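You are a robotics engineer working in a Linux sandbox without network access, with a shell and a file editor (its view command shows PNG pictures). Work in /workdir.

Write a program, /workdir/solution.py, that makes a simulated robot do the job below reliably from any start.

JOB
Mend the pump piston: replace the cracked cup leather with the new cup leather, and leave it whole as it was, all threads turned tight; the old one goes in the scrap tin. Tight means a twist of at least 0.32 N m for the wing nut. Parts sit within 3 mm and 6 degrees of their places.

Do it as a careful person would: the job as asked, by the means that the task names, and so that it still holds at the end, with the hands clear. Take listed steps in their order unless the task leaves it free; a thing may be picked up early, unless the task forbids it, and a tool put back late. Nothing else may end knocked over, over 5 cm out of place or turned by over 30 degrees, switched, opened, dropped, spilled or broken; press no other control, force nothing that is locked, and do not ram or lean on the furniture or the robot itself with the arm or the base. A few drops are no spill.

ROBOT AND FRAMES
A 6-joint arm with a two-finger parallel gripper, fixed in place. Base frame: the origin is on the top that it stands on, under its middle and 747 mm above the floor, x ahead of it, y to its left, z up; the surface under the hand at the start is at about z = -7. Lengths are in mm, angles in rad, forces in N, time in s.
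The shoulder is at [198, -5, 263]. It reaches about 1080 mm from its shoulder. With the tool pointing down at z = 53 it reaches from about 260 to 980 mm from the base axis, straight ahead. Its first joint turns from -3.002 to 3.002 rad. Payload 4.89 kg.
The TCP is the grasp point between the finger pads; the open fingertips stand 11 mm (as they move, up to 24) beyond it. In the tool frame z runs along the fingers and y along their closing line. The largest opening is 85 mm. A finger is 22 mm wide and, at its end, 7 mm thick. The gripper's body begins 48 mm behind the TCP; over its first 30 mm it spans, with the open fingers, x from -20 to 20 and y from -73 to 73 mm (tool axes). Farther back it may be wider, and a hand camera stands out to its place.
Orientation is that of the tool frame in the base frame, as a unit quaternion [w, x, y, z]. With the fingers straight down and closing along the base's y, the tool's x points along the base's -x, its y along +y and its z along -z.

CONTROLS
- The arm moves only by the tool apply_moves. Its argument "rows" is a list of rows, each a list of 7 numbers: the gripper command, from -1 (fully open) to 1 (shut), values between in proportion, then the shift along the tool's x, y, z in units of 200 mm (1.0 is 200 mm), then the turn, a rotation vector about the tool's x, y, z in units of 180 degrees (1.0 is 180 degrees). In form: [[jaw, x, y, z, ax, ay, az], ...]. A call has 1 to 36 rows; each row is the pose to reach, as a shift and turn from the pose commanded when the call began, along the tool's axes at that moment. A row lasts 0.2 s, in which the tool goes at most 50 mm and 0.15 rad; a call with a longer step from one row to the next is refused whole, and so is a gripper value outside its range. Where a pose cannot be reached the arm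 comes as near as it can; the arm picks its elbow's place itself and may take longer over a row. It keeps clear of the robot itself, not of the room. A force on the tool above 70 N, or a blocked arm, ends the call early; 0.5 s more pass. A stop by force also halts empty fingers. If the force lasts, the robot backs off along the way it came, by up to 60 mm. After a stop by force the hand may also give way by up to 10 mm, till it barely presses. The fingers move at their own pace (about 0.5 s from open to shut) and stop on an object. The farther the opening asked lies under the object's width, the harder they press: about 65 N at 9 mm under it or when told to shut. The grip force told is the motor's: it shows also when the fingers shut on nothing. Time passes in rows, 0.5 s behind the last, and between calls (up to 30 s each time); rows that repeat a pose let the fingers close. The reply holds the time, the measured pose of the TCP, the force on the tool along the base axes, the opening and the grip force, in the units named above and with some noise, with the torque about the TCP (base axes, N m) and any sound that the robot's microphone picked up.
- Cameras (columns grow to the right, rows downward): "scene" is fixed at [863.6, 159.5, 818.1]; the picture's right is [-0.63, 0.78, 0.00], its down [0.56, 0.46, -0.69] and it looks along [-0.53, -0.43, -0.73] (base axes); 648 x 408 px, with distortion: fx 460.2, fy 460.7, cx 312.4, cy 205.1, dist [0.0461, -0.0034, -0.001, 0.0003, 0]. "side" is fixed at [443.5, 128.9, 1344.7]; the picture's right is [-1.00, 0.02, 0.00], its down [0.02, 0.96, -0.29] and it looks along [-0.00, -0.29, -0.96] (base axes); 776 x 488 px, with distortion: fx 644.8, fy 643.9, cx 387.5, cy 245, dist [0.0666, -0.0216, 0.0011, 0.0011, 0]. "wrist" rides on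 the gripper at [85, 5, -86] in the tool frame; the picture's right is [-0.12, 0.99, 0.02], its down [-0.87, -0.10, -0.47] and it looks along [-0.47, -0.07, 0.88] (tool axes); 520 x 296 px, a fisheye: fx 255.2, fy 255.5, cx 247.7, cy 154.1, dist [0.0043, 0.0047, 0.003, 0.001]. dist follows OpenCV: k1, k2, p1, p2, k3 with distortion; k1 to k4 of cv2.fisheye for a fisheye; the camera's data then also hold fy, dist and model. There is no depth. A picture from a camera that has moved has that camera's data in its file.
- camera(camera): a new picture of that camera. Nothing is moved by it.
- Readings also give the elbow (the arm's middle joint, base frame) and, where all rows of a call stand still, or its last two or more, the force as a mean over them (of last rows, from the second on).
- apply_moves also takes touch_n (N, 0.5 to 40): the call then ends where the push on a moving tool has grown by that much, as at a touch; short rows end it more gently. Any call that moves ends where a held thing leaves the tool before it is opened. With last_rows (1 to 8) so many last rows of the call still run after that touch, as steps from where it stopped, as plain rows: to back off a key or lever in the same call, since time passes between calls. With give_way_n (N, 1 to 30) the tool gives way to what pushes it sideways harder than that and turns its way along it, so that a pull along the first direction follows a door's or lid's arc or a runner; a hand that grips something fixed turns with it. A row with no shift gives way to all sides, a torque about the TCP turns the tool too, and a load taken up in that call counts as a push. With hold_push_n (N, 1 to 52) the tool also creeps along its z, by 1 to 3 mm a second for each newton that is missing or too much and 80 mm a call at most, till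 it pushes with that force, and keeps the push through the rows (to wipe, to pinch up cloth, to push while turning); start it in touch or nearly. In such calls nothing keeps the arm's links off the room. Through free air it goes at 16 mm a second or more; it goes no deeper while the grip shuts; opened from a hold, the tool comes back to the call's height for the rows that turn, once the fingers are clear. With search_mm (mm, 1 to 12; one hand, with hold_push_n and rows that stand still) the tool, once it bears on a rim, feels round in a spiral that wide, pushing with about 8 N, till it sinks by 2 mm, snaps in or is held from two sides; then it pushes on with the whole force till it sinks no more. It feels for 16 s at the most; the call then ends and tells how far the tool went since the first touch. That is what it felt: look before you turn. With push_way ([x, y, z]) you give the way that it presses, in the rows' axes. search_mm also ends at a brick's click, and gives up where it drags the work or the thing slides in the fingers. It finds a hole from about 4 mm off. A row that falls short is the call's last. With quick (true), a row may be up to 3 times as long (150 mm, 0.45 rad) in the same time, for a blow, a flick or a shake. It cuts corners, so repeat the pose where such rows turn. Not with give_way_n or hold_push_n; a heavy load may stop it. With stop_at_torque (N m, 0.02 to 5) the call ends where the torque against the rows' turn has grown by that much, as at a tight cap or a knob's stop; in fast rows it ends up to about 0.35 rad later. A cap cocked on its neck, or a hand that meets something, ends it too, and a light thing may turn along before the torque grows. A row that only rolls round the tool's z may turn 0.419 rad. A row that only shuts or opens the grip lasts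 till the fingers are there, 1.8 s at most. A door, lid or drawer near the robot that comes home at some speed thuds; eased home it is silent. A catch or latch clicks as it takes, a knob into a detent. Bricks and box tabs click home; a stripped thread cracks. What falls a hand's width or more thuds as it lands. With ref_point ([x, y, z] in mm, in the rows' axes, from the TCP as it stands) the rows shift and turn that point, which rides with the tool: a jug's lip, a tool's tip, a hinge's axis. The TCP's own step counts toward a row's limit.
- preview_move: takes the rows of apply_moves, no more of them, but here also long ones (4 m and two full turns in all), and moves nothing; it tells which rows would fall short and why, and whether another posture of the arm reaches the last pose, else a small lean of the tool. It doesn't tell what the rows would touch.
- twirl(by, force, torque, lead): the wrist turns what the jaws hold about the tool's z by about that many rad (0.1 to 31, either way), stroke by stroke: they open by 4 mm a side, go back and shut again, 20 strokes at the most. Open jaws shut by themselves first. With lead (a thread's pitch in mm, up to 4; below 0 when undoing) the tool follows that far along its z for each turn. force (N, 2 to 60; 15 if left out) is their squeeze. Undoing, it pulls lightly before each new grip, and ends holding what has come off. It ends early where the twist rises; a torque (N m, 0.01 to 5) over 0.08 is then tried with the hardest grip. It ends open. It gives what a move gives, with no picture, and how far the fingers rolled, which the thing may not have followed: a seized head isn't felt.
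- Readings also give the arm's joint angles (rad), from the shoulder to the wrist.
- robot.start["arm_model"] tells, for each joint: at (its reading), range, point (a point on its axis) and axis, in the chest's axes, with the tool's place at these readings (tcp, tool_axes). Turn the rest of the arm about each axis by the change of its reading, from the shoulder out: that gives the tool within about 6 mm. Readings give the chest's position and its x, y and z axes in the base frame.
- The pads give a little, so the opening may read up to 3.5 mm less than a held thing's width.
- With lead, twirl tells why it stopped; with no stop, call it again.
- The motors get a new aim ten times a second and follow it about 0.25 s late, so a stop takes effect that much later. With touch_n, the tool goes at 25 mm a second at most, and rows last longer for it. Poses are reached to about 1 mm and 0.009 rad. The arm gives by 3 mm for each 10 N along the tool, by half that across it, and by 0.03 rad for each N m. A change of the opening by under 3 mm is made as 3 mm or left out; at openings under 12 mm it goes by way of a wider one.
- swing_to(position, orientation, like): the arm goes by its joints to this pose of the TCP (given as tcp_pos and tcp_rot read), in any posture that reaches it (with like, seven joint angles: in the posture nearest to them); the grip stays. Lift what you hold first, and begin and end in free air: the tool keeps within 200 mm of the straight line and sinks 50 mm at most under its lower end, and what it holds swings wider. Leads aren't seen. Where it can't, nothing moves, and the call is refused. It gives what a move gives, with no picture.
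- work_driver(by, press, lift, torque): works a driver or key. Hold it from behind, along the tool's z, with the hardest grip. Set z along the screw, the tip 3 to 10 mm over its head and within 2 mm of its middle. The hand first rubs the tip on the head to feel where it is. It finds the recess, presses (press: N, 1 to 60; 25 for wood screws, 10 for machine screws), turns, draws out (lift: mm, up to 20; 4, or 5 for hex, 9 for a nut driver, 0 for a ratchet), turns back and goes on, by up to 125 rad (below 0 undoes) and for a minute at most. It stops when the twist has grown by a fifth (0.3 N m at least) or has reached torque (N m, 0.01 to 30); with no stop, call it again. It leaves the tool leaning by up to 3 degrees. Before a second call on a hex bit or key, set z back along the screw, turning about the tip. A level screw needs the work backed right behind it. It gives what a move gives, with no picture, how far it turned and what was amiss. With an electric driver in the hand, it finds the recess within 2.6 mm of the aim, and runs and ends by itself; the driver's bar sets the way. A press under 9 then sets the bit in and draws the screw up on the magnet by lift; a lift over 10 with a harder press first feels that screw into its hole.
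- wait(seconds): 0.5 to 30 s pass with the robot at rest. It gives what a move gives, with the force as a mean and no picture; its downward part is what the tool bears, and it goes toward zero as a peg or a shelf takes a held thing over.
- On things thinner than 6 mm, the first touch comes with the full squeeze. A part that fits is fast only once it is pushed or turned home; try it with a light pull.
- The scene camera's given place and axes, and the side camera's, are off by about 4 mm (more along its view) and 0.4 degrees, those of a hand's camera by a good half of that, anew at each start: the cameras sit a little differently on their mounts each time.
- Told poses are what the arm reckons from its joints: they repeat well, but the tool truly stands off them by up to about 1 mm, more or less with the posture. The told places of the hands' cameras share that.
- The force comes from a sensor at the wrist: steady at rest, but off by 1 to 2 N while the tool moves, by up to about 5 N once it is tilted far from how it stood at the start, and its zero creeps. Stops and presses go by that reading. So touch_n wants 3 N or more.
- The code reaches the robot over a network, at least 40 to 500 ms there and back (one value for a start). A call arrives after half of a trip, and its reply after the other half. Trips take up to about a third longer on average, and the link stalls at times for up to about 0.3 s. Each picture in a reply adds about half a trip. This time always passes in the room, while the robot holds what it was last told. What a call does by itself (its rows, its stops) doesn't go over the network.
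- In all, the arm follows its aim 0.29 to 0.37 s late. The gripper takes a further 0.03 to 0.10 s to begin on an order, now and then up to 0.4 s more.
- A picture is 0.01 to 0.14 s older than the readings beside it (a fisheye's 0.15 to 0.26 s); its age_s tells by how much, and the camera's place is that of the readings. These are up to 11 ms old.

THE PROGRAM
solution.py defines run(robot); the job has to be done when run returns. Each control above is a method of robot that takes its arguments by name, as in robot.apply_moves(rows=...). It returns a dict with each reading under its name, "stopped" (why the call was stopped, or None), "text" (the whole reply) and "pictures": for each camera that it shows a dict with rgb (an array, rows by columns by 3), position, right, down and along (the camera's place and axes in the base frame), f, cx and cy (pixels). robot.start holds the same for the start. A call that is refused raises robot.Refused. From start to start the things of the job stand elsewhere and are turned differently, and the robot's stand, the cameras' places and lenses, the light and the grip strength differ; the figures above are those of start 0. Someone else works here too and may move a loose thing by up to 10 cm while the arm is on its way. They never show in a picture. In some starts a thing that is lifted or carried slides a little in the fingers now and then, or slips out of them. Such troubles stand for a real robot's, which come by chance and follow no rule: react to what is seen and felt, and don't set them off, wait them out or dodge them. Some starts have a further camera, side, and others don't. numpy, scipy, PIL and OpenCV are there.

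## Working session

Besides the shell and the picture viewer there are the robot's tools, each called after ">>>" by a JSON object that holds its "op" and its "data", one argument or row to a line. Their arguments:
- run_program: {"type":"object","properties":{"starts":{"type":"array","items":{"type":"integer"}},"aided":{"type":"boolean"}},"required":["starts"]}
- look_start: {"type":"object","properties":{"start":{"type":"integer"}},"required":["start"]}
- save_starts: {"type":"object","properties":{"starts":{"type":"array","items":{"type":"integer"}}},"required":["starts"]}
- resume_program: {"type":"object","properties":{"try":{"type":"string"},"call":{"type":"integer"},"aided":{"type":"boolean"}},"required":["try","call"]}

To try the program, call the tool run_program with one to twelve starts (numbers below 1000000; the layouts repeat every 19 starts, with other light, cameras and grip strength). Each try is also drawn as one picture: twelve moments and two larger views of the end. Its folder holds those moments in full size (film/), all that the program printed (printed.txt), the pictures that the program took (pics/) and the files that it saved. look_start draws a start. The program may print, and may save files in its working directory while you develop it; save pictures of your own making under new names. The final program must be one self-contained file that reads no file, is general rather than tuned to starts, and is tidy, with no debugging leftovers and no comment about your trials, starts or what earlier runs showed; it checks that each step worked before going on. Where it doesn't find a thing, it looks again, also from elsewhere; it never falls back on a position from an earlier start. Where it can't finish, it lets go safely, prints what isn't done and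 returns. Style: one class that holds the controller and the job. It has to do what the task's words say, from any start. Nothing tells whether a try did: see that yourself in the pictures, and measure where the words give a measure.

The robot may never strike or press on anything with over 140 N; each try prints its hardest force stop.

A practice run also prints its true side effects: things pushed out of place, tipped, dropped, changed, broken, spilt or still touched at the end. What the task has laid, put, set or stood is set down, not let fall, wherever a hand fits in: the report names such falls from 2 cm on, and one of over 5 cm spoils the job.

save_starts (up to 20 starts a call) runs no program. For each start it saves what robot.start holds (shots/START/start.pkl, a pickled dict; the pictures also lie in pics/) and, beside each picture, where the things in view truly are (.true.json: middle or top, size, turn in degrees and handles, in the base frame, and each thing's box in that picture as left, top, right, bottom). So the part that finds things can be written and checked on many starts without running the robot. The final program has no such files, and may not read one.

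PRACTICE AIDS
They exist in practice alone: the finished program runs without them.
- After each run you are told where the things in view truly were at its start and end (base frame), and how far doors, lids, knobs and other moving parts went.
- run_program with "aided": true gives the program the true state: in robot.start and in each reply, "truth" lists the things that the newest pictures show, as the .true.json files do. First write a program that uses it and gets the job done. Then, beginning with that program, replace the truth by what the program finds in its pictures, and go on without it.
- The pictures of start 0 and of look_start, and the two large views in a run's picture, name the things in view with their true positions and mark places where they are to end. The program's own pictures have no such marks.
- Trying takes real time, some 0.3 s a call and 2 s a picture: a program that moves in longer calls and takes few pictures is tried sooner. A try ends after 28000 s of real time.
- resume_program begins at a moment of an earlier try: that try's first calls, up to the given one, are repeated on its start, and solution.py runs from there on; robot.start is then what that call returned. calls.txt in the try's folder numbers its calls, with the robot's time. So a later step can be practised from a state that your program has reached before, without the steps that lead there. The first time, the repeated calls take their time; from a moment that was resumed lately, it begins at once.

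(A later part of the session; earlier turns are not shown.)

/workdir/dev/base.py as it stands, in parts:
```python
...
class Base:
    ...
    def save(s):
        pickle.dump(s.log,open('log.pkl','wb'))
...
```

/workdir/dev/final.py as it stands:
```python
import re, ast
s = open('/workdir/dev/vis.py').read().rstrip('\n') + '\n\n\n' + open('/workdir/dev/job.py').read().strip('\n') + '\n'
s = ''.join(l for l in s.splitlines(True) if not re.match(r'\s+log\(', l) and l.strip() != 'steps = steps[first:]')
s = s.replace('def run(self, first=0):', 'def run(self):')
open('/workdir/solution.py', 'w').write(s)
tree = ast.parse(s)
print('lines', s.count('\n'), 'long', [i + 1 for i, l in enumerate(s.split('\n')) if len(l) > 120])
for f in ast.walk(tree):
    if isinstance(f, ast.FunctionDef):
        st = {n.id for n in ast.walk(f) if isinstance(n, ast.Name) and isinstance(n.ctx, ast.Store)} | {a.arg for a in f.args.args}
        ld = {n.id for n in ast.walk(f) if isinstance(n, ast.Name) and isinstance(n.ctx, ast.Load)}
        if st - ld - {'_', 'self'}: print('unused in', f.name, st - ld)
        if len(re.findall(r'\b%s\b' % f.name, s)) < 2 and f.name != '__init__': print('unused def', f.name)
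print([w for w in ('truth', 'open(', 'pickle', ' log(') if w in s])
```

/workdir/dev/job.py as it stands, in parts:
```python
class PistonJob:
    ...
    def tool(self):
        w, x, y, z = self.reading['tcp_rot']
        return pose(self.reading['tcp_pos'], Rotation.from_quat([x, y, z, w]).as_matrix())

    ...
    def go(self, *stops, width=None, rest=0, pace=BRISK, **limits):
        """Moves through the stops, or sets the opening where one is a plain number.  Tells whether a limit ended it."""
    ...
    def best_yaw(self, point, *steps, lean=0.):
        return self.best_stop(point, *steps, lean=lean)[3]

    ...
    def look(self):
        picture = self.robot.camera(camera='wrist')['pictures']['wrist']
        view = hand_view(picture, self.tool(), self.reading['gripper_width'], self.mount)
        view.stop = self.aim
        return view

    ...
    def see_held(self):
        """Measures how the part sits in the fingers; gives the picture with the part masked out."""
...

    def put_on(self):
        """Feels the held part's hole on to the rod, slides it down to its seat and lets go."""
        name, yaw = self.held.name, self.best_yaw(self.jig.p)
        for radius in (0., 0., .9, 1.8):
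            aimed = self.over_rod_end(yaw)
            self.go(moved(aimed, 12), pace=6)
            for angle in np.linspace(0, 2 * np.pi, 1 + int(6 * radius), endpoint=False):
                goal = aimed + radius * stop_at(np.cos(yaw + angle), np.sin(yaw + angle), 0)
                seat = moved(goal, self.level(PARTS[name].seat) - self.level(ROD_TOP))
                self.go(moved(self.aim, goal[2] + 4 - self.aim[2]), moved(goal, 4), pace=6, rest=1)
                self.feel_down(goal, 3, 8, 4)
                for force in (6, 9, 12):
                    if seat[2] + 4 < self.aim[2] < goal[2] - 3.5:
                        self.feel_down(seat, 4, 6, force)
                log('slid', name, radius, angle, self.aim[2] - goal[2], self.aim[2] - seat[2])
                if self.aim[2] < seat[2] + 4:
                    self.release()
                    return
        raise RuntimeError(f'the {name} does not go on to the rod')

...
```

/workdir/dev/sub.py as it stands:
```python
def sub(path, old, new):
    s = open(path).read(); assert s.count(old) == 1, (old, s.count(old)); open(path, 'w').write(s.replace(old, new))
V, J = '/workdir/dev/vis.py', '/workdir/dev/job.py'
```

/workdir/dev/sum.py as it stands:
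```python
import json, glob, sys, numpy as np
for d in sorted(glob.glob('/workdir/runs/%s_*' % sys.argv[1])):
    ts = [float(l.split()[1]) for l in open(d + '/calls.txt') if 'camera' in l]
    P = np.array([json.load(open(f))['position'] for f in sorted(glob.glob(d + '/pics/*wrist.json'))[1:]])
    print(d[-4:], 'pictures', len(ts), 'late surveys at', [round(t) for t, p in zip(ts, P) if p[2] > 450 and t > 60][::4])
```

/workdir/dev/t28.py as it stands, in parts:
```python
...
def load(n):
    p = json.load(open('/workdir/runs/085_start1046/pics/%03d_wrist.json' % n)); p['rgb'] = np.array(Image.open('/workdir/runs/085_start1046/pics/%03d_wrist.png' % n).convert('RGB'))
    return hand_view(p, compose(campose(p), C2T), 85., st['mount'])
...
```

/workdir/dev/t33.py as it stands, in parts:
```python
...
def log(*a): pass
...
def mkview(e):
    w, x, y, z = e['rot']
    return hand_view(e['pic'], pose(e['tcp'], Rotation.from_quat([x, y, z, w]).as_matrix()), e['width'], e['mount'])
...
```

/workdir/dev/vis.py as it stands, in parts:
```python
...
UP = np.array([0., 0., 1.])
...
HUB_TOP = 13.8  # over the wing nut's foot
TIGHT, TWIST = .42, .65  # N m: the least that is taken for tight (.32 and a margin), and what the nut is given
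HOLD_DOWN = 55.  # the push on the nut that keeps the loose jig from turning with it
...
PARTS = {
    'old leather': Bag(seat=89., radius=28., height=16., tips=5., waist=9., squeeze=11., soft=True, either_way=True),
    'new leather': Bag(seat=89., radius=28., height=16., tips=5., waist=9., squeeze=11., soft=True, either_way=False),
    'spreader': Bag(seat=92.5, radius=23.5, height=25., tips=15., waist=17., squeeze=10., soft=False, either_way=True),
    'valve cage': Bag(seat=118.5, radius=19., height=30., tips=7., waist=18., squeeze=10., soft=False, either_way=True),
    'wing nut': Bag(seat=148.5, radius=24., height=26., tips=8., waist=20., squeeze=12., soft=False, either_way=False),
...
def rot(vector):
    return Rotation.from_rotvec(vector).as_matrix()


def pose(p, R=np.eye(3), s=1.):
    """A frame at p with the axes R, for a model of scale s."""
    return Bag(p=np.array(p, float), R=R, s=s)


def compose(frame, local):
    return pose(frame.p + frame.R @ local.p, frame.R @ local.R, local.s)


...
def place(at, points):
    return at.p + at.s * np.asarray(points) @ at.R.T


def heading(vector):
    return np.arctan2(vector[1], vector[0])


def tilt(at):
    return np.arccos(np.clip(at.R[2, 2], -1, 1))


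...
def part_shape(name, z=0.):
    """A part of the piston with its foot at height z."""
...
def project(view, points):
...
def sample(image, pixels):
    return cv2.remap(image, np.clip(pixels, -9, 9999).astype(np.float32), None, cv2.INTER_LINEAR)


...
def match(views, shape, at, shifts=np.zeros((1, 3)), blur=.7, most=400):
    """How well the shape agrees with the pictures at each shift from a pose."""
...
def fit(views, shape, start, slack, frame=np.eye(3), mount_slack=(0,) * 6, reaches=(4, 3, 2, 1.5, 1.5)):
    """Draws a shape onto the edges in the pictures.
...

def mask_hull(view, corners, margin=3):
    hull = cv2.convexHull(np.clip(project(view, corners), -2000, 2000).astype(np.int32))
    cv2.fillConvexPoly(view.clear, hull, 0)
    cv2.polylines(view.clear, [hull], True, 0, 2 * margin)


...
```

View /workdir/my/cage.png

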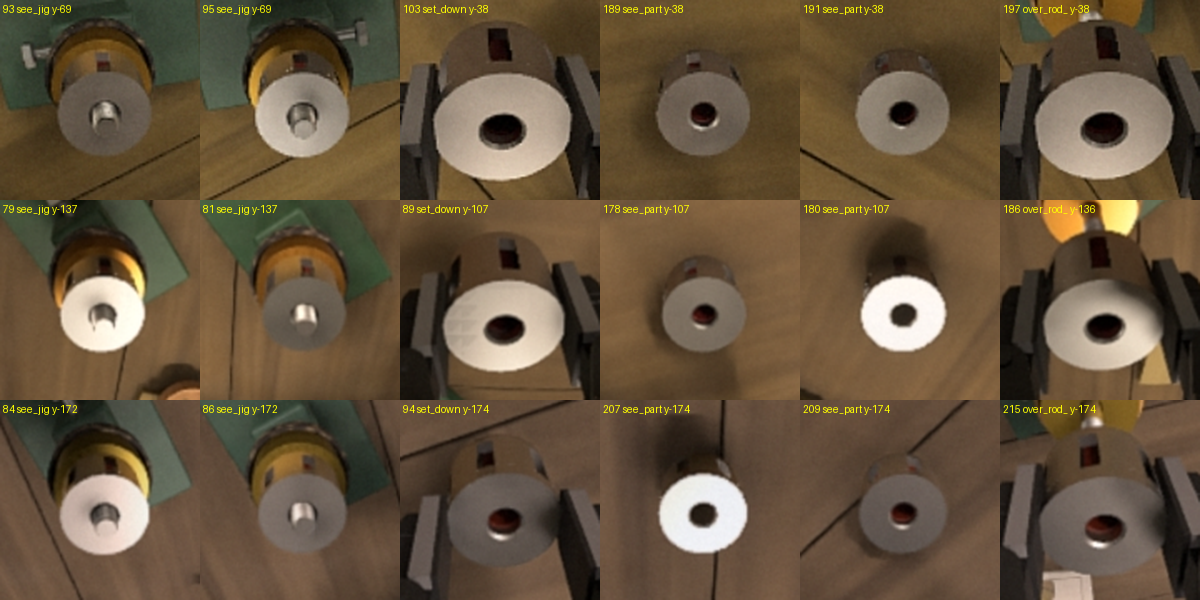

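```bash
cd /workdir && cat > dev/t34.py <<'E'
exec(open('/workdir/dev/t33.py').read().split("if __name__")[0])
data = []
for f in sorted(glob.glob('/workdir/runs/0[4-9]*/log.pkl')):
    try: L = pickle.load(open(f, 'rb'))
    except Exception: continue
    for e in L:
        t = e['truth'].get('valve cage')
        if not t or not e.get('held') or e['held'].name != 'valve cage' or t['tilt'] > 8 or 'by' not in e: continue
        v = mkview(e)
        at = fit([v], part_shape('valve cage'), compose(v.tool, e['held'].at), [1.5, .3, 1, .01, .03, 0, 0], v.tool.R, reaches=(3, 2, 1.5, 1.5))
        if at.score < .45 or np.linalg.norm(at.p[:2] - t['centre'][:2]) > 4 or tilt(at) > .15: continue
        data.append(dict(run=f.split('/')[3], e=e, at=at, yaw=t['yaw']))
pickle.dump(data, open('/tmp/cage.pkl', 'wb')); print(len(data), len({d['run'][4:] for d in data}))
A, Z = np.meshgrid(np.radians(np.arange(0, 360, .5)), np.arange(32, -2, -.25))
tot = 0; cnt = 0; strips = []
for d in data:
    v = mkview(d['e']); at = d['at']
    at = pose(at.p, at.R @ rot((np.radians(d['yaw']) - heading(at.R[:, 0])) * UP), at.s)
    P = place(at, np.stack([19 * np.cos(A), 19 * np.sin(A), Z], -1))
    eye = heading((v.pos - at.p) @ at.R); ok = np.cos(A - eye) > .65
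    im = sample(v.rgb, project(v, P)); im = im / np.median(im[ok]) * 110
    tot = tot + im * ok[..., None]; cnt = cnt + ok
    P = place(at, np.stack([19 * np.cos(A[:, :240] + eye - 1.047), 19 * np.sin(A[:, :240] + eye - 1.047), Z[:, :240]], -1)); im = sample(v.rgb, project(v, P)); strips.append(im / np.median(im) * 110)
S = strips[::max(1, len(strips) // 12)][:12]
Image.fromarray(np.uint8(np.clip(np.vstack([tot / np.maximum(cnt, 1)[..., None]] + [np.hstack(S[i:i + 3]) for i in range(0, 12, 3)]), 0, 255))).save('/workdir/my/cage2.png')
E
time python3 dev/t34.py
```

```text
90 41
real	0m12.891s
user	0m4.258s
sys	0m1.720s
```

View /workdir/my/cage2.png

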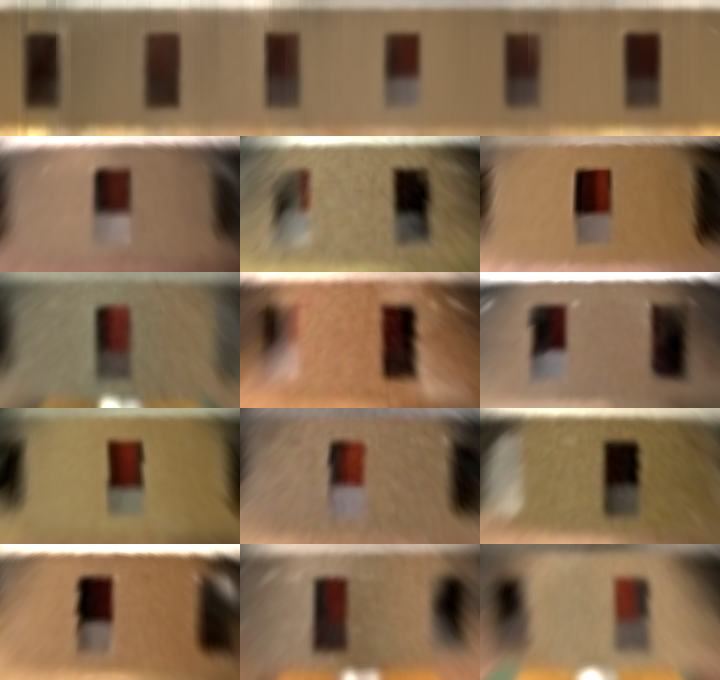

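```bash
cd /workdir && cat > dev/t35.py <<'E'
exec(open('/workdir/dev/t33.py').read().split("if __name__")[0])
def window_heading(view, cage):
    angles, heights = np.meshgrid(heading((view.pos - cage.p) @ cage.R) + np.arange(-45, 46) * np.pi / 180, np.arange(2., 28))
    wall = place(cage, np.dstack([19 * np.cos(angles), 19 * np.sin(angles), heights]))
    colours = sample(view.rgb, project(view, wall))
    odd = np.linalg.norm(colours - np.median(colours, axis=(0, 1)), axis=-1)
    odd = (odd > np.percentile(odd, 80))[5:-5, 15:-16]
    angle = np.angle((odd * np.exp(6j * angles[5:-5, 15:-16])).sum()) / 6
    return heading(cage.R @ [np.cos(angle), np.sin(angle), 0])
def window_heading2(view, cage):
    tube = part_shape('valve cage')[0]
    r = PARTS['valve cage'].radius
    edges = [(r * np.cos(a), r * np.sin(a), z, *UP, side) for side in (-1, 1)
             for a in np.arange(6) * np.pi / 3 + .15 * side for z in np.arange(9., 23)]
    shape = [Bag(edges=np.array(edges), holds=tube.holds, flanks=tube.flanks)]
    turned = [pose(cage.p, cage.R @ rot(a * UP), cage.s) for a in np.arange(0, np.pi / 3, .02)]
    return heading(max(turned, key=lambda at: match([view], shape, at)[0]).R[:, 0])
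data = pickle.load(open('/tmp/cage.pkl', 'rb'))
for f in (window_heading, window_heading2):
    err = np.array([(np.degrees(f(mkview(d['e']), d['at'])) - d['yaw'] - 21.3 + 30) % 60 - 30 for d in data])
    print(f.__name__, np.percentile(err, [0, 5, 50, 95, 100]).round(1))
n = 0
for f in sorted(glob.glob('/workdir/runs/0[4-9]*/log.pkl')):
    try: L = pickle.load(open(f, 'rb'))
    except Exception: continue
    n += 1
    for name in ('piston plate', 'valve cage'):
        last = None; out = []
        for e in L:
            t, j = e['truth'].get(name), e['truth'].get('piston jig')
            if not t or not j or 'by' not in e or (name == 'valve cage' and name not in e['stack']): last = None; continue
            rel = (t['yaw'] - j['yaw'] + 180) % 360 - 180
            if last is not None and abs(rel - last) >= 4: out.append('#%d %s stack%d %+d' % (e['n'], e['by'][0], len(e['stack']), rel - last))
            last = rel
        if out: print(f.split('/')[3], name, out[:4])
print(n)
E
python3 dev/t35.py
```

```text
window_heading [-11.2  -2.4  -0.6   0.9  19.1]
window_heading2 [-2.6 -1.9 -0.3  1.2 19.1]
043_start103 piston plate ['#161 attempt stack0 +16']
043_start110 valve cage ['#35 attempt stack4 -12']
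043_start113 piston plate ['#137 run stack2 -6']
050_start119 piston plate ['#163 attempt stack0 +12']
050_start120 piston plate ['#136 take_off stack0 +6']
067_start1020 piston plate ['#146 attempt stack1 +17']
82
```

```bash
cd /workdir && cp dev/job.py dev/job_v11.py; cp dev/vis.py dev/vis_v11.py; python3 - <<'E'
exec(open('/workdir/dev/sub.py').read())
sub(V, '''def mask_hull(view, corners, margin=3):''', '''def cage_heading(view, cage):
    """How the valve cage is turned about its axis, going by the sides of its six dark windows."""
    tube, r = part_shape('valve cage')[0], PARTS['valve cage'].radius
    edges = [(r * np.cos(a), r * np.sin(a), z, *UP, side) for first, side in zip(WINDOW, (-1, 1))
             for a in first + np.arange(6) * np.pi / 3 for z in np.arange(9., 23)]
    shape = [Bag(edges=np.array(edges), holds=tube.holds, flanks=tube.flanks)]
    poses = [pose(cage.p, cage.R @ rot(a * UP), cage.s) for a in np.arange(0, np.pi / 3, .02)]
    return heading(max(poses, key=lambda at: match([view], shape, at)[0]).R[:, 0])


def mask_hull(view, corners, margin=3):''')
sub(V, '''TIGHT, TWIST =''', '''WINDOW = .22, .52  # the angles between which the valve cage's first window lies
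TIGHT, TWIST =''')
sub(J, '''    def put_on(self):
        """Feels the held part's hole on to the rod, slides it down to its seat and lets go."""
        name, yaw = self.held.name, self.best_yaw(self.jig.p)
''', '''    def fitting_yaw(self):
        """The hand's yaw for putting the held part on the rod; it sets the cage's windows as they were."""
        if self.held.name != 'valve cage':
            return self.best_yaw(self.jig.p)
        self.see_held()
        turn = heading(self.jig.R[:, 0]) - cage_heading(self.look(), compose(self.tool(), self.held.at))
        return self.best_yaw(self.jig.p, self.aim[3] + turn, np.pi / 3)

    def put_on(self):
        """Feels the held part's hole on to the rod, slides it down to its seat and lets go."""
        name, yaw = self.held.name, self.fitting_yaw()
''')
E
cat > /tmp/c.py <<'E'
exec(open('/workdir/dev/t33.py').read().split("if __name__")[0])
data = pickle.load(open('/tmp/cage.pkl', 'rb'))
err = np.array([(np.degrees(cage_heading(mkview(d['e']), d['at'])) - d['yaw'] + 30) % 60 - 30 for d in data])
print(np.percentile(err, [0, 5, 50, 95, 100]).round(1), [(d['run'], d['e']['n'], round(x)) for d, x in zip(data, err) if abs(x) > 3])
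E
python3 /tmp/c.py; python3 dev/final.py && cp solution.py dev/final_v7.py
```

```text
[-2.2 -1.8 -0.3  1.3 19.8] [('071_start130', 377, 20), ('094_start1046', 158, 13)]
lines 1480 long []
[]
```

>>> {"op": "run_program", "data": {
  "starts": [1087,1088,1089,1090,1091,1092,1093,1094,1095,1096]
}}

```text
start 1087: the program ran to its end; ended at 935 s after 461 calls; force stops 0; side effects: none; picture: runs/096_start1087/film.png
truly, at the start (base frame, mm): piston jig middle [507.0, -274.0, 66.0], turned -154.0 degrees; piston plate middle [507.0, -274.0, 69.0], turned -154.0 degrees; cup leather middle [714.0, -259.0, 9.0], turned -80.0 degrees; brass spreader middle [507.0, -274.0, 90.0], turned -154.0 degrees; valve cage middle [507.0, -274.0, 116.0], turned -154.0 degrees; wing nut middle [507.0, -274.0, 142.0], turned -154.0 degrees; cracked cup leather middle [507.0, -274.0, 81.0], turned -154.0 degrees; scrap tin top [199.0, -295.0, -4.0], turned 171.0 degrees; spares board middle [697.0, -214.0, -3.0], turned 162.0 degrees
truly, at the end (base frame, mm): piston jig middle [504.0, -273.0, 66.0], turned -154.0 degrees; piston plate middle [504.0, -272.0, 69.0], turned -154.0 degrees; cup leather middle [505.0, -273.0, 81.0], turned -170.0 degrees; brass spreader middle [504.0, -272.0, 89.0], turned -124.0 degrees; valve cage middle [505.0, -272.0, 115.0], turned -154.0 degrees; wing nut middle [504.0, -273.0, 141.0], turned 157.0 degrees; cracked cup leather middle [198.0, -300.0, 3.0], turned 24.0 degrees; scrap tin top [199.0, -295.0, -4.0], turned 171.0 degrees; spares board middle [697.0, -214.0, -3.0], turned 162.0 degrees; scrap tin middle [199.0, -295.0, 7.0], turned 171.0 degrees; frog game leaflet middle [776.0, -535.0, 119.0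], turned -174.0 degrees

start 1088: the program ran to its end; ended at 777 s after 354 calls; force stops 0; side effects: none; picture: runs/096_start1088/film.png
truly, at the start (base frame, mm): piston jig middle [336.0, -464.0, 69.0], turned -103.0 degrees; piston plate middle [336.0, -464.0, 73.0], turned -103.0 degrees; cup leather middle [309.0, -248.0, 1.0], turned -104.0 degrees; brass spreader middle [336.0, -464.0, 94.0], turned -103.0 degrees; valve cage middle [336.0, -464.0, 121.0], turned -103.0 degrees; wing nut middle [336.0, -464.0, 147.0], turned -103.0 degrees; cracked cup leather middle [336.0, -464.0, 85.0], turned -103.0 degrees; scrap tin top [229.0, -668.0, -3.0], turned -107.0 degrees; frog game leaflet middle [607.0, -158.0, 122.0], turned -90.0 degrees; pump piston leaflet middle [590.0, -596.0, 122.0], turned -93.0 degrees
truly, at the end (base frame, mm): piston jig middle [337.0, -458.0, 69.0], turned -104.0 degrees; piston plate middle [337.0, -459.0, 73.0], turned -102.0 degrees; cup leather middle [337.0, -459.0, 85.0], turned -106.0 degrees; brass spreader middle [337.0, -458.0, 94.0], turned -100.0 degrees; valve cage middle [337.0, -458.0, 120.0], turned -104.0 degrees; wing nut middle [337.0, -458.0, 147.0], turned 169.0 degrees; cracked cup leather middle [228.0, -668.0, 4.0], turned 9.0 degrees; scrap tin top [229.0, -668.0, -3.0], turned -107.0 degrees; pump piston leaflet middle [590.0, -596.0, 122.0], turned -93.0 degrees; scrap tin middle [229.0, -668.0, 7.0], turned -107.0 degrees; spares board middle [186.0, -270.0, -2.0], turned -83.0 degrees

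start 1089: the program ran to its end; ended at 805 s after 379 calls; force stops 0; side effects: none; picture: runs/096_start1089/film.png
truly, at the start (base frame, mm): piston jig middle [462.0, -394.0, 71.0], turned -159.0 degrees; piston plate middle [462.0, -394.0, 75.0], turned -159.0 degrees; cup leather middle [636.0, -287.0, 2.0], turned 12.0 degrees; brass spreader middle [462.0, -394.0, 96.0], turned -159.0 degrees; valve cage middle [462.0, -394.0, 123.0], turned -159.0 degrees; wing nut middle [462.0, -394.0, 150.0], turned -159.0 degrees; cracked cup leather middle [462.0, -394.0, 87.0], turned -159.0 degrees; scrap tin top [221.0, -290.0, -2.0], turned 177.0 degrees; pump piston leaflet middle [182.0, -606.0, 135.0], turned 179.0 degrees; scrap tin middle [221.0, -290.0, 9.0], turned 177.0 degrees
truly, at the end (base frame, mm):

start 1090: the program ran to its end; ended at 1090 s after 508 calls; force stops 0; side effects: none; picture: runs/096_start1090/film.png
truly, at the start (base frame, mm): piston jig middle [460.0, -273.0, 69.0], turned -172.0 degrees; piston plate middle [460.0, -273.0, 72.0], turned -172.0 degrees; cup leather middle [713.0, -268.0, 8.0], turned 96.0 degrees; brass spreader middle [460.0, -273.0, 93.0], turned -172.0 degrees; valve cage middle [460.0, -273.0, 119.0], turned -172.0 degrees; wing nut middle [460.0, -273.0, 145.0], turned -172.0 degrees; cracked cup leather middle [460.0, -273.0, 85.0], turned -172.0 degrees; scrap tin top [208.0, -341.0, 0.0], turned 180.0 degrees; spares board middle [672.0, -358.0, 0.0], turned -159.0 degrees
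truly, at the end (base frame, mm): piston jig middle [463.0, -273.0, 69.0], turned -172.0 degrees; piston plate middle [463.0, -274.0, 72.0], turned -172.0 degrees; cup leather middle [463.0, -273.0, 84.0], turned -173.0 degrees; brass spreader middle [463.0, -274.0, 92.0], turned 131.0 degrees; valve cage middle [463.0, -274.0, 118.0], turned 127.0 degrees; wing nut middle [463.0, -273.0, 144.0], turned 123.0 degrees; cracked cup leather middle [208.0, -340.0, 7.0], turned -113.0 degrees; scrap tin top [208.0, -341.0, 0.0], turned 180.0 degrees; spares board middle [672.0, -358.0, 0.0], turned -159.0 degrees; scrap tin middle [208.0, -341.0, 11.0], turned 180.0 degrees; pump piston leaflet middle [207.0, -538.0, 119.0], turned 171.0 degrees

start 1091: the program ran to its end; ended at 810 s after 381 calls; force stops 0; side effects: none; picture: runs/096_start1091/film.png
truly, at the start (base frame, mm): piston jig middle [155.0, 515.0, 67.0], turned -137.0 degrees; piston plate middle [155.0, 515.0, 70.0], turned -137.0 degrees; cup leather middle [49.0, 715.0, 8.0], turned -131.0 degrees; brass spreader middle [155.0, 515.0, 91.0], turned -137.0 degrees; valve cage middle [155.0, 515.0, 118.0], turned -137.0 degrees; wing nut middle [155.0, 515.0, 144.0], turned -137.0 degrees; cracked cup leather middle [155.0, 515.0, 83.0], turned -137.0 degrees; scrap tin top [11.0, 335.0, -4.0], turned -96.0 degrees; pump piston leaflet middle [346.0, 137.0, 126.0], turned -82.0 degrees; frog game leaflet middle [424.0, 746.0, 126.0], turned -92.0 degrees
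truly, at the end (base frame, mm): piston jig middle [154.0, 515.0, 67.0], turned -137.0 degrees; piston plate middle [155.0, 516.0, 70.0], turned -137.0 degrees; cup leather middle [154.0, 516.0, 83.0], turned -132.0 degrees; brass spreader middle [154.0, 515.0, 91.0], turned -167.0 degrees; valve cage middle [154.0, 516.0, 118.0], turned -137.0 degrees; wing nut middle [154.0, 515.0, 144.0], turned -132.0 degrees; cracked cup leather middle [12.0, 336.0, 3.0], turned -153.0 degrees; scrap tin top [11.0, 335.0, -4.0], turned -96.0 degrees; spares board middle [49.0, 710.0, -4.0], turned -138.0 degrees; scrap tin middle [11.0, 335.0, 7.0], turned -96.0 degrees; frog game leaflet middle [424.0, 746.0, 126.0], turned -92.0 degrees

start 1092: the program ran to its end; ended at 803 s after 392 calls; force stops 0; side effects: none; picture: runs/096_start1092/film.png
truly, at the start (base frame, mm): piston jig middle [500.0, -219.0, 68.0], turned 117.0 degrees; piston plate middle [500.0, -219.0, 71.0], turned 117.0 degrees; cup leather middle [691.0, -174.0, 1.0], turned -41.0 degrees; brass spreader middle [500.0, -219.0, 91.0], turned 117.0 degrees; valve cage middle [500.0, -219.0, 118.0], turned 117.0 degrees; wing nut middle [500.0, -219.0, 144.0], turned 117.0 degrees; cracked cup leather middle [500.0, -219.0, 83.0], turned 117.0 degrees; scrap tin top [289.0, -224.0, -3.0], turned -178.0 degrees
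truly, at the end (base frame, mm): piston jig middle [504.0, -223.0, 68.0], turned 117.0 degrees; piston plate middle [504.0, -223.0, 71.0], turned 122.0 degrees; cup leather middle [504.0, -224.0, 83.0], turned -104.0 degrees; brass spreader middle [504.0, -223.0, 91.0], turned 120.0 degrees; valve cage middle [504.0, -223.0, 117.0], turned 115.0 degrees; wing nut middle [504.0, -223.0, 143.0], turned 81.0 degrees; cracked cup leather middle [288.0, -223.0, 5.0], turned -56.0 degrees; scrap tin top [289.0, -224.0, -3.0], turned -178.0 degrees; spares board middle [679.0, -258.0, -2.0], turned 166.0 degrees; scrap tin middle [289.0, -224.0, 8.0], turned -178.0 degrees; pump piston leaflet middle [280.0, -455.0, 131.0], turned -178.0 degrees

start 1093: the program ran to its end; ended at 736 s after 355 calls; force stops 0; side effects: none; picture: runs/096_start1093/film.png
truly, at the start (base frame, mm): piston jig middle [167.0, -489.0, 75.0], turned -27.0 degrees; piston plate middle [167.0, -489.0, 78.0], turned -27.0 degrees; cup leather middle [310.0, -220.0, 5.0], turned 157.0 degrees; brass spreader middle [167.0, -489.0, 100.0], turned -27.0 degrees; valve cage middle [167.0, -489.0, 127.0], turned -27.0 degrees; wing nut middle [167.0, -489.0, 155.0], turned -27.0 degrees; cracked cup leather middle [167.0, -489.0, 91.0], turned -27.0 degrees; scrap tin top [237.0, -748.0, 2.0], turned -74.0 degrees; frog game leaflet middle [578.0, -171.0, 121.0], turned -86.0 degrees; pump piston leaflet middle [522.0, -635.0, 121.0], turned -106.0 degrees
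truly, at the end (base frame, mm): piston jig middle [167.0, -489.0, 75.0], turned -27.0 degrees; piston plate middle [166.0, -489.0, 78.0], turned -27.0 degrees; cup leather middle [167.0, -489.0, 91.0], turned 127.0 degrees; brass spreader middle [167.0, -489.0, 100.0], turned -57.0 degrees; valve cage middle [166.0, -489.0, 127.0], turned -29.0 degrees; wing nut middle [167.0, -489.0, 154.0], turned -80.0 degrees; cracked cup leather middle [235.0, -750.0, 9.0], turned -35.0 degrees; scrap tin top [237.0, -749.0, 2.0], turned -74.0 degrees; scrap tin middle [237.0, -749.0, 13.0], turned -74.0 degrees; spares board middle [198.0, -206.0, 2.0], turned 97.0 degrees

start 1094: the program ran to its end; ended at 856 s after 404 calls; force stops 0; side effects: none; picture: runs/096_start1094/film.png
truly, at the start (base frame, mm): piston jig middle [412.0, -277.0, 67.0], turned -45.0 degrees; piston plate middle [412.0, -277.0, 71.0], turned -45.0 degrees; cup leather middle [367.0, -107.0, -1.0], turned 85.0 degrees; brass spreader middle [412.0, -277.0, 91.0], turned -45.0 degrees; valve cage middle [412.0, -277.0, 118.0], turned -45.0 degrees; wing nut middle [412.0, -277.0, 145.0], turned -45.0 degrees; cracked cup leather middle [412.0, -277.0, 83.0], turned -45.0 degrees; scrap tin top [618.0, -407.0, -4.0], turned -42.0 degrees
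truly, at the end (base frame, mm): piston jig middle [411.0, -273.0, 67.0], turned -45.0 degrees; piston plate middle [411.0, -273.0, 71.0], turned -46.0 degrees; cup leather middle [411.0, -273.0, 83.0], turned 84.0 degrees; brass spreader middle [411.0, -273.0, 91.0], turned -76.0 degrees; valve cage middle [411.0, -272.0, 118.0], turned 14.0 degrees; wing nut middle [411.0, -273.0, 144.0], turned 86.0 degrees; cracked cup leather middle [616.0, -410.0, 3.0], turned -61.0 degrees; scrap tin top [618.0, -407.0, -4.0], turned -42.0 degrees; spares board middle [267.0, -87.0, -4.0], turned -44.0 degrees; scrap tin middle [618.0, -407.0, 7.0], turned -42.0 degrees

start 1095: the program ran to its end; ended at 785 s after 349 calls; force stops 0; side effects: none; picture: runs/096_start1095/film.png
truly, at the start (base frame, mm): piston jig middle [253.0, -448.0, 78.0], turned -59.0 degrees; piston plate middle [253.0, -448.0, 82.0], turned -59.0 degrees; cup leather middle [319.0, -198.0, 16.0], turned 150.0 degrees; brass spreader middle [253.0, -448.0, 104.0], turned -59.0 degrees; valve cage middle [253.0, -448.0, 131.0], turned -59.0 degrees; wing nut middle [253.0, -448.0, 159.0], turned -59.0 degrees; cracked cup leather middle [253.0, -448.0, 95.0], turned -59.0 degrees; scrap tin top [262.0, -684.0, 4.0], turned -85.0 degrees; scrap tin middle [262.0, -684.0, 15.0], turned -85.0 degrees; pump piston leaflet middle [504.0, -718.0, 129.0], turned -84.0 degrees; spares board middle [300.0, -212.0, 4.0], turned -103.0 degrees
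truly, at the end (base frame, mm): piston jig middle [255.0, -446.0, 78.0], turned -60.0 degrees; piston plate middle [255.0, -446.0, 82.0], turned -60.0 degrees; cup leather middle [255.0, -447.0, 95.0], turned 155.0 degrees; brass spreader middle [256.0, -446.0, 103.0], turned -90.0 degrees; valve cage middle [256.0, -446.0, 131.0], turned -60.0 degrees; wing nut middle [255.0, -446.0, 159.0], turned -96.0 degrees; cracked cup leather middle [261.0, -684.0, 12.0], turned -99.0 degrees; scrap tin top [262.0, -684.0, 4.0], turned -85.0 degrees; scrap tin middle [262.0, -684.0, 15.0], turned -85.0 degrees; spares board middle [300.0, -212.0, 4.0], turned -104.0 degrees; pump piston leaflet middle [504.0, -718.0, 129.0], turned -84.0 degrees

start 1096: the program ran to its end; ended at 778 s after 364 calls; force stops 0; side effects: none; picture: runs/096_start1096/film.png
truly, at the start (base frame, mm): piston jig middle [501.0, -296.0, 76.0], turned -134.0 degrees; piston plate middle [501.0, -296.0, 80.0], turned -134.0 degrees; cup leather middle [679.0, -173.0, 15.0], turned 43.0 degrees; brass spreader middle [501.0, -296.0, 101.0], turned -134.0 degrees; valve cage middle [501.0, -296.0, 129.0], turned -134.0 degrees; wing nut middle [501.0, -296.0, 156.0], turned -134.0 degrees; cracked cup leather middle [501.0, -296.0, 93.0], turned -134.0 degrees; scrap tin top [317.0, -227.0, 3.0], turned -141.0 degrees; scrap tin middle [317.0, -227.0, 15.0], turned -141.0 degrees; pump piston leaflet middle [304.0, -592.0, 132.0], turned -172.0 degrees
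truly, at the end (base frame, mm): piston jig middle [500.0, -295.0, 76.0], turned -135.0 degrees; piston plate middle [500.0, -295.0, 80.0], turned -133.0 degrees; cup leather middle [500.0, -296.0, 92.0], turned 15.0 degrees; brass spreader middle [500.0, -295.0, 101.0], turned -135.0 degrees; valve cage middle [500.0, -294.0, 128.0], turned -139.0 degrees; wing nut middle [500.0, -295.0, 156.0], turned -168.0 degrees; cracked cup leather middle [321.0, -228.0, 11.0], turned -78.0 degrees; scrap tin top [317.0, -227.0, 3.0], turned -141.0 degrees; scrap tin middle [317.0, -227.0, 15.0], turned -141.0 degrees; spares board middle [688.0, -193.0, 3.0], turned 157.0 degrees; pump piston leaflet middle [304.0, -592.0, 132.0], turned -172.0 degrees
```

```bash
cd /workdir && cmp solution.py dev/final_v7.py && echo same; for d in runs/096_*; do echo "== $d"; cat $d/printed.txt; done; python3 dev/sum.py 096; ls runs/096_start1089
```

```text
same
== runs/096_start1087
== runs/096_start1088
== runs/096_start1089
== runs/096_start1090
== runs/096_start1091
== runs/096_start1092
== runs/096_start1093
== runs/096_start1094
== runs/096_start1095
== runs/096_start1096
1087 pictures 67 late surveys at []
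1088 pictures 56 late surveys at []
1089 pictures 59 late surveys at []
1090 pictures 84 late surveys at []
1091 pictures 58 late surveys at []
1092 pictures 64 late surveys at []
1093 pictures 58 late surveys at []
1094 pictures 68 late surveys at [409]
1095 pictures 62 late surveys at []
1096 pictures 60 late surveys at []
calls.txt
film
film.png
pics
printed.txt
solution.py
```

View /workdir/runs/096_start1089/film.png

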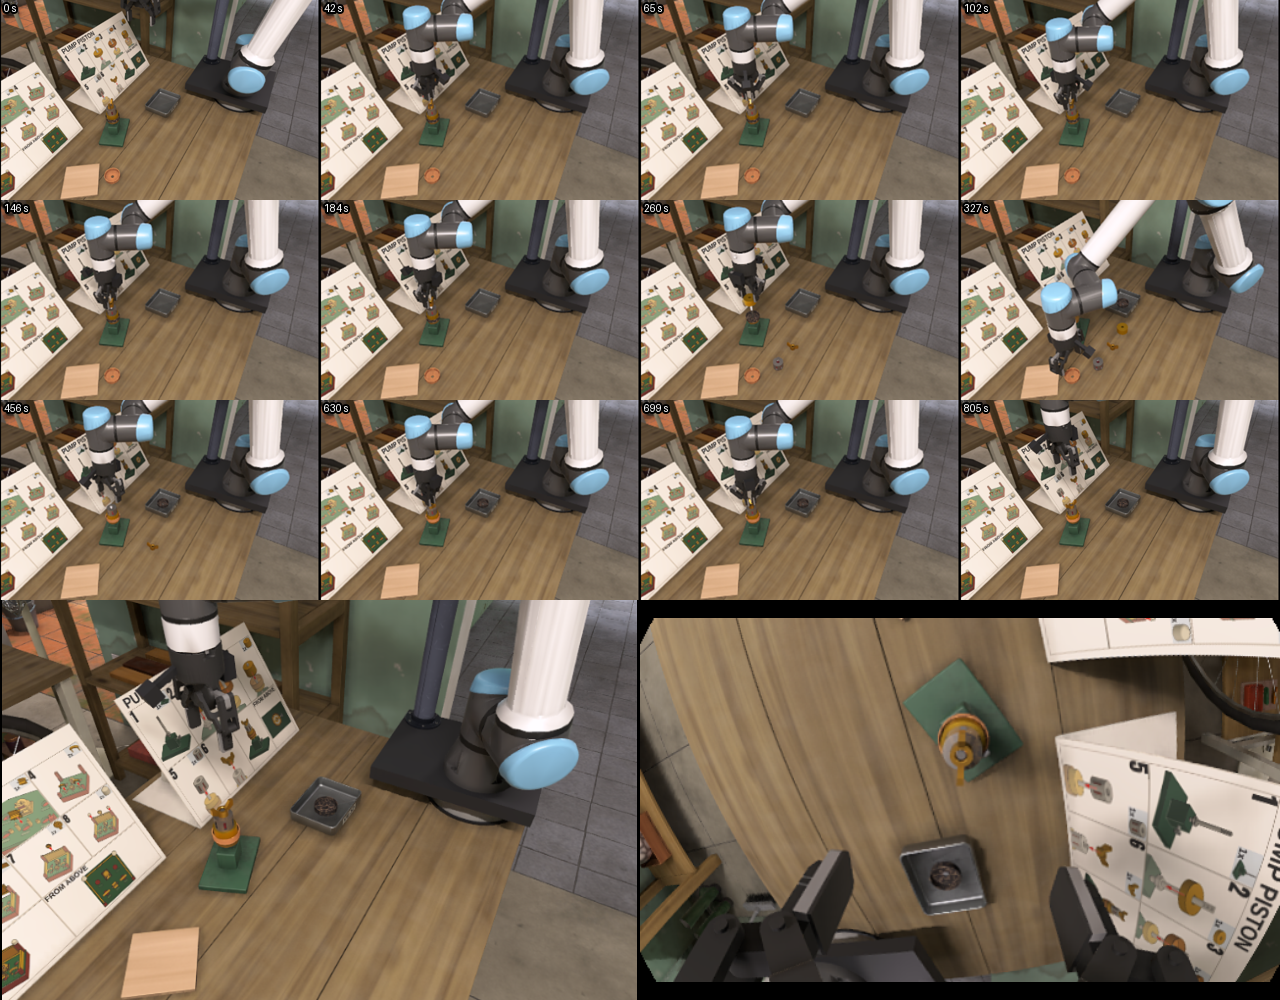

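```bash
cd /workdir && cat dev/cams.py; for s in 1087 1090 1094; do echo "=== $s"; python3 dev/cams.py 096_start$s 0 2000; done
```

```text
import json, glob, sys
d = glob.glob('/workdir/runs/*' + sys.argv[1])[0]; a, b = map(float, sys.argv[2:4])
ts = [(int(l.split()[0]), float(l.split()[1])) for l in open(d + '/calls.txt') if 'camera' in l]
fs = sorted(glob.glob(d + '/pics/*wrist.json'))[1:]
print('; '.join('#%d %.0fs p%s %s' % (n, t, f[-14:-11], [round(v) for v in json.load(open(f))['position']]) for (n, t), f in zip(ts, fs) if a < t < b))
=== 1087
#4 10s p005 [573, -306, 480]; #6 12s p007 [529, -200, 480]; #8 14s p010 [423, -245, 480]; #10 16s p012 [467, -352, 480]; #12 20s p015 [531, -351, 274]; #14 22s p017 [428, -299, 274]; #16 24s p019 [481, -196, 274]; #18 26s p022 [584, -249, 274]; #20 36s p025 [523, -194, 277]; #22 38s p027 [490, -354, 276]; #36 66s p046 [535, -198, 275]; #38 69s p048 [478, -351, 275]; #84 188s p109 [428, -120, 152]; #90 200s p116 [428, -295, 275]; #92 203s p118 [585, -253, 275]; #100 225s p128 [422, -56, 150]; #106 237s p135 [528, -196, 275]; #108 240s p137 [486, -352, 275]; #115 254s p145 [428, -295, 246]; #129 291s p161 [432, -240, 275]; #131 294s p163 [581, -307, 275]; #133 298s p166 [498, -193, 275]; #135 300s p168 [515, -355, 274]; #142 315s p176 [458, -208, 246]; #145 322s p179 [294, -147, 158]; #152 336s p187 [477, -197, 275]; #154 339s p189 [535, -350, 274]; #161 354s p197 [494, -355, 232]; #165 366s p201 [215, -216, 380]; #167 371s p203 [213, -220, 152]; #173 382s p210 [213, -218, 380]; #175 389s p212 [728, -179, 168]; #177 391s p214 [646, -305, 168]; #183 408s p221 [459, -207, 262]; #191 424s p230 [477, -198, 275]; #193 427s p232 [536, -350, 275]; #195 433s p234 [260, -200, 168]; #197 436s p236 [407, -165, 168]; #203 451s p243 [498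, -193, 272]; #210 465s p250 [498, -192, 275]; #212 468s p253 [514, -355, 275]; #214 473s p255 [320, -142, 168]; #216 476s p257 [453, -71, 168]; #221 487s p262 [414, -53, 148]; #222 488s p263 [414, -53, 148]; #224 493s p266 [519, -193, 265]; #231 506s p273 [519, -193, 275]; #233 509s p275 [493, -354, 275]; #235 514s p277 [429, -128, 168]; #237 517s p279 [538, -24, 168]; #243 536s p286 [528, -352, 264]; #253 558s p297 [490, -194, 275]; #255 561s p299 [523, -354, 275]; #258 566s p302 [478, -197, 275]; #260 569s p304 [536, -350, 275]; #288 659s p335 [494, -354, 275]; #290 662s p337 [519, -193, 275]; #316 706s p364 [511, -192, 276]; #318 709s p366 [500, -354, 275]; #352 763s p402 [509, -192, 276]; #354 766s p404 [503, -354, 276]; #388 819s p439 [506, -191, 276]; #390 822s p441 [504, -354, 276]; #424 876s p476 [504, -191, 276]; #426 879s p478 [506, -354, 275]; #455 926s p508 [475, -196, 276]; #457 929s p510 [533, -348, 275]
=== 1090
#4 10s p005 [537, -303, 480]; #6 13s p007 [495, -195, 480]; #8 15s p010 [388, -236, 480]; #10 18s p012 [430, -344, 480]; #12 21s p015 [482, -350, 280]; #14 24s p017 [382, -295, 279]; #16 26s p019 [437, -195, 279]; #18 28s p022 [538, -250, 279]; #20 39s p025 [480, -193, 282]; #22 42s p027 [441, -352, 282]; #36 72s p046 [471, -192, 278]; #38 75s p048 [449, -353, 278]; #72 174s p094 [536, -200, 150]; #78 186s p102 [383, -290, 278]; #80 190s p104 [542, -254, 278]; #93 216s p119 [390, -235, 279]; #95 219s p122 [535, -309, 279]; #97 222s p124 [543, -268, 279]; #99 226s p126 [381, -276, 279]; #107 247s p136 [274, -137, 152]; #113 259s p142 [381, -276, 278]; #115 262s p145 [544, -267, 278]; #122 276s p153 [544, -267, 249]; #136 317s p169 [437, -195, 278]; #138 320s p171 [488, -349, 278]; #141 325s p175 [390, -234, 278]; #143 328s p177 [535, -308, 278]; #150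 344s p185 [418, -203, 250]; #163 382s p199 [395, -315, 278]; #165 385s p202 [531, -227, 278]; #167 388s p204 [531, -228, 278]; #169 391s p206 [394, -316, 279]; #176 405s p213 [394, -315, 250]; #179 412s p217 [477, -162, 158]; #185 425s p223 [394, -316, 278]; #187 428s p225 [531, -228, 278]; #194 443s p233 [530, -228, 235]; #197 453s p237 [205, -261, 380]; #199 459s p239 [207, -259, 156]; #205 471s p245 [207, -259, 380]; #207 478s p248 [714, -186, 170]; #209 480s p250 [658, -325, 170]; #220 506s p262 [390, -310, 278]; #222 509s p264 [534, -234, 278]; #224 512s p266 [580, -272, 268]; #226 515s p268 [443, -210, 268]; #228 523s p270 [599, -294, 269]; #230 526s p272 [483, -199, 269]; #237 553s p280 [454, 18, 99]; #243 564s p287 [453, -17, 170]; #245 567s p289 [391, -153, 170]; #251 586s p295 [402, -328, 264]; #256 594s p301 [401, -328, 264]; #263 609s p308 [401, -328, 278]; #265 612s p310 [521, -218, 278]; #267 617s p312 [527, -38, 170]; #269 620s p314 [502, -186, 170]; #275 636s p321 [393, -230, 274]; #283 652s p329 [389, -236, 278]; #285 655s p331 [534, -310, 278]; #287 661s p334 [392, -61, 170]; #289 664s p336 [278, -158, 170]; #294 676s p341 [277, -158, 151]; #295 676s p342 [277, -158, 151]; #297 682s p344 [401, -218, 268]; #304 696s p352 [516, -213, 279]; #306 699s p354 [407, -333, 278]; #308 705s p356 [536, -166, 171]; #310 708s p358 [684, -139, 171]; #316 728s p364 [479, -352, 268]; #326 751s p375 [525, -222, 279]; #328 754s p377 [398, -324, 278]; #330 757s p379 [398, -324, 278]; #332 760s p381 [525, -222, 278]; #355 830s p406 [390, -235, 278]; #357 834s p408 [534, -309, 278]; #393 895s p445 [390, -236, 279]; #395 898s p447 [535, -310, 279]; #431 960s p485 [390, -236, 279]; #433 963s p487 [534, -310, 279]; #469 1024s p524 [390, -237, 279]; #471 1028s p526 [534, -310,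 279]; #502 1081s p558 [390, -236, 279]; #504 1084s p560 [535, -310, 278]
=== 1094
#4 10s p005 [471, -324, 486]; #6 12s p007 [451, -219, 486]; #8 14s p010 [345, -239, 486]; #10 16s p012 [365, -345, 486]; #12 20s p015 [422, -349, 290]; #14 22s p017 [339, -281, 290]; #16 24s p019 [407, -198, 290]; #18 26s p022 [490, -266, 290]; #20 37s p025 [444, -207, 286]; #22 40s p027 [382, -346, 285]; #36 67s p046 [347, -238, 284]; #38 70s p048 [478, -315, 284]; #81 179s p105 [397, -446, 155]; #87 191s p113 [336, -281, 285]; #89 194s p115 [488, -273, 284]; #97 216s p125 [272, -229, 155]; #103 229s p132 [447, -208, 284]; #105 232s p134 [378, -344, 284]; #112 246s p142 [336, -280, 255]; #115 254s p145 [304, -412, 162]; #121 266s p152 [345, -242, 284]; #123 269s p154 [480, -310, 284]; #130 284s p162 [447, -208, 240]; #133 294s p166 [671, -350, 386]; #135 299s p168 [668, -353, 156]; #141 311s p175 [669, -353, 386]; #143 316s p177 [384, -32, 174]; #145 319s p179 [303, -147, 174]; #151 336s p186 [336, -278, 269]; #158 351s p194 [336, -278, 284]; #160 354s p196 [488, -273, 284]; #162 358s p198 [437, -407, 174]; #164 360s p200 [298, -429, 173]; #170 376s p207 [338, -259, 282]; #177 390s p215 [338, -259, 284]; #179 393s p217 [486, -293, 284]; #181 398s p219 [289, -241, 174]; #183 400s p221 [161, -299, 174]; #186 409s p225 [470, -324, 486]; #188 412s p227 [450, -218, 486]; #190 414s p229 [345, -239, 486]; #192 417s p231 [365, -345, 486]; #195 429s p235 [257, -299, 173]; #197 432s p237 [181, -181, 173]; #203 452s p244 [326, -429, 169]; #209 463s p250 [302, -421, 174]; #211 465s p252 [441, -414, 173]; #216 477s p258 [441, -413, 154]; #217 477s p259 [441, -413, 154]; #219 483s p261 [424, -200, 274]; #226 496s p268 [424, -200, 284]; #228 499s p270 [400, -351, 284]; #230 504s p273 [397, -430, 174]; #232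 506s p275 [534, -397, 174]; #239 528s p282 [416, -351, 274]; #248 550s p292 [417, -352, 274]; #258 574s p303 [450, -209, 285]; #260 577s p305 [374, -341, 284]; #262 581s p307 [336, -275, 284]; #264 584s p309 [488, -276, 285]; #292 676s p340 [336, -267, 284]; #294 678s p342 [488, -284, 284]; #323 727s p372 [432, -201, 285]; #325 730s p375 [391, -347, 285]; #359 785s p410 [432, -200, 285]; #361 788s p412 [391, -347, 285]; #398 847s p450 [421, -198, 285]; #400 850s p452 [400, -348, 285]
```

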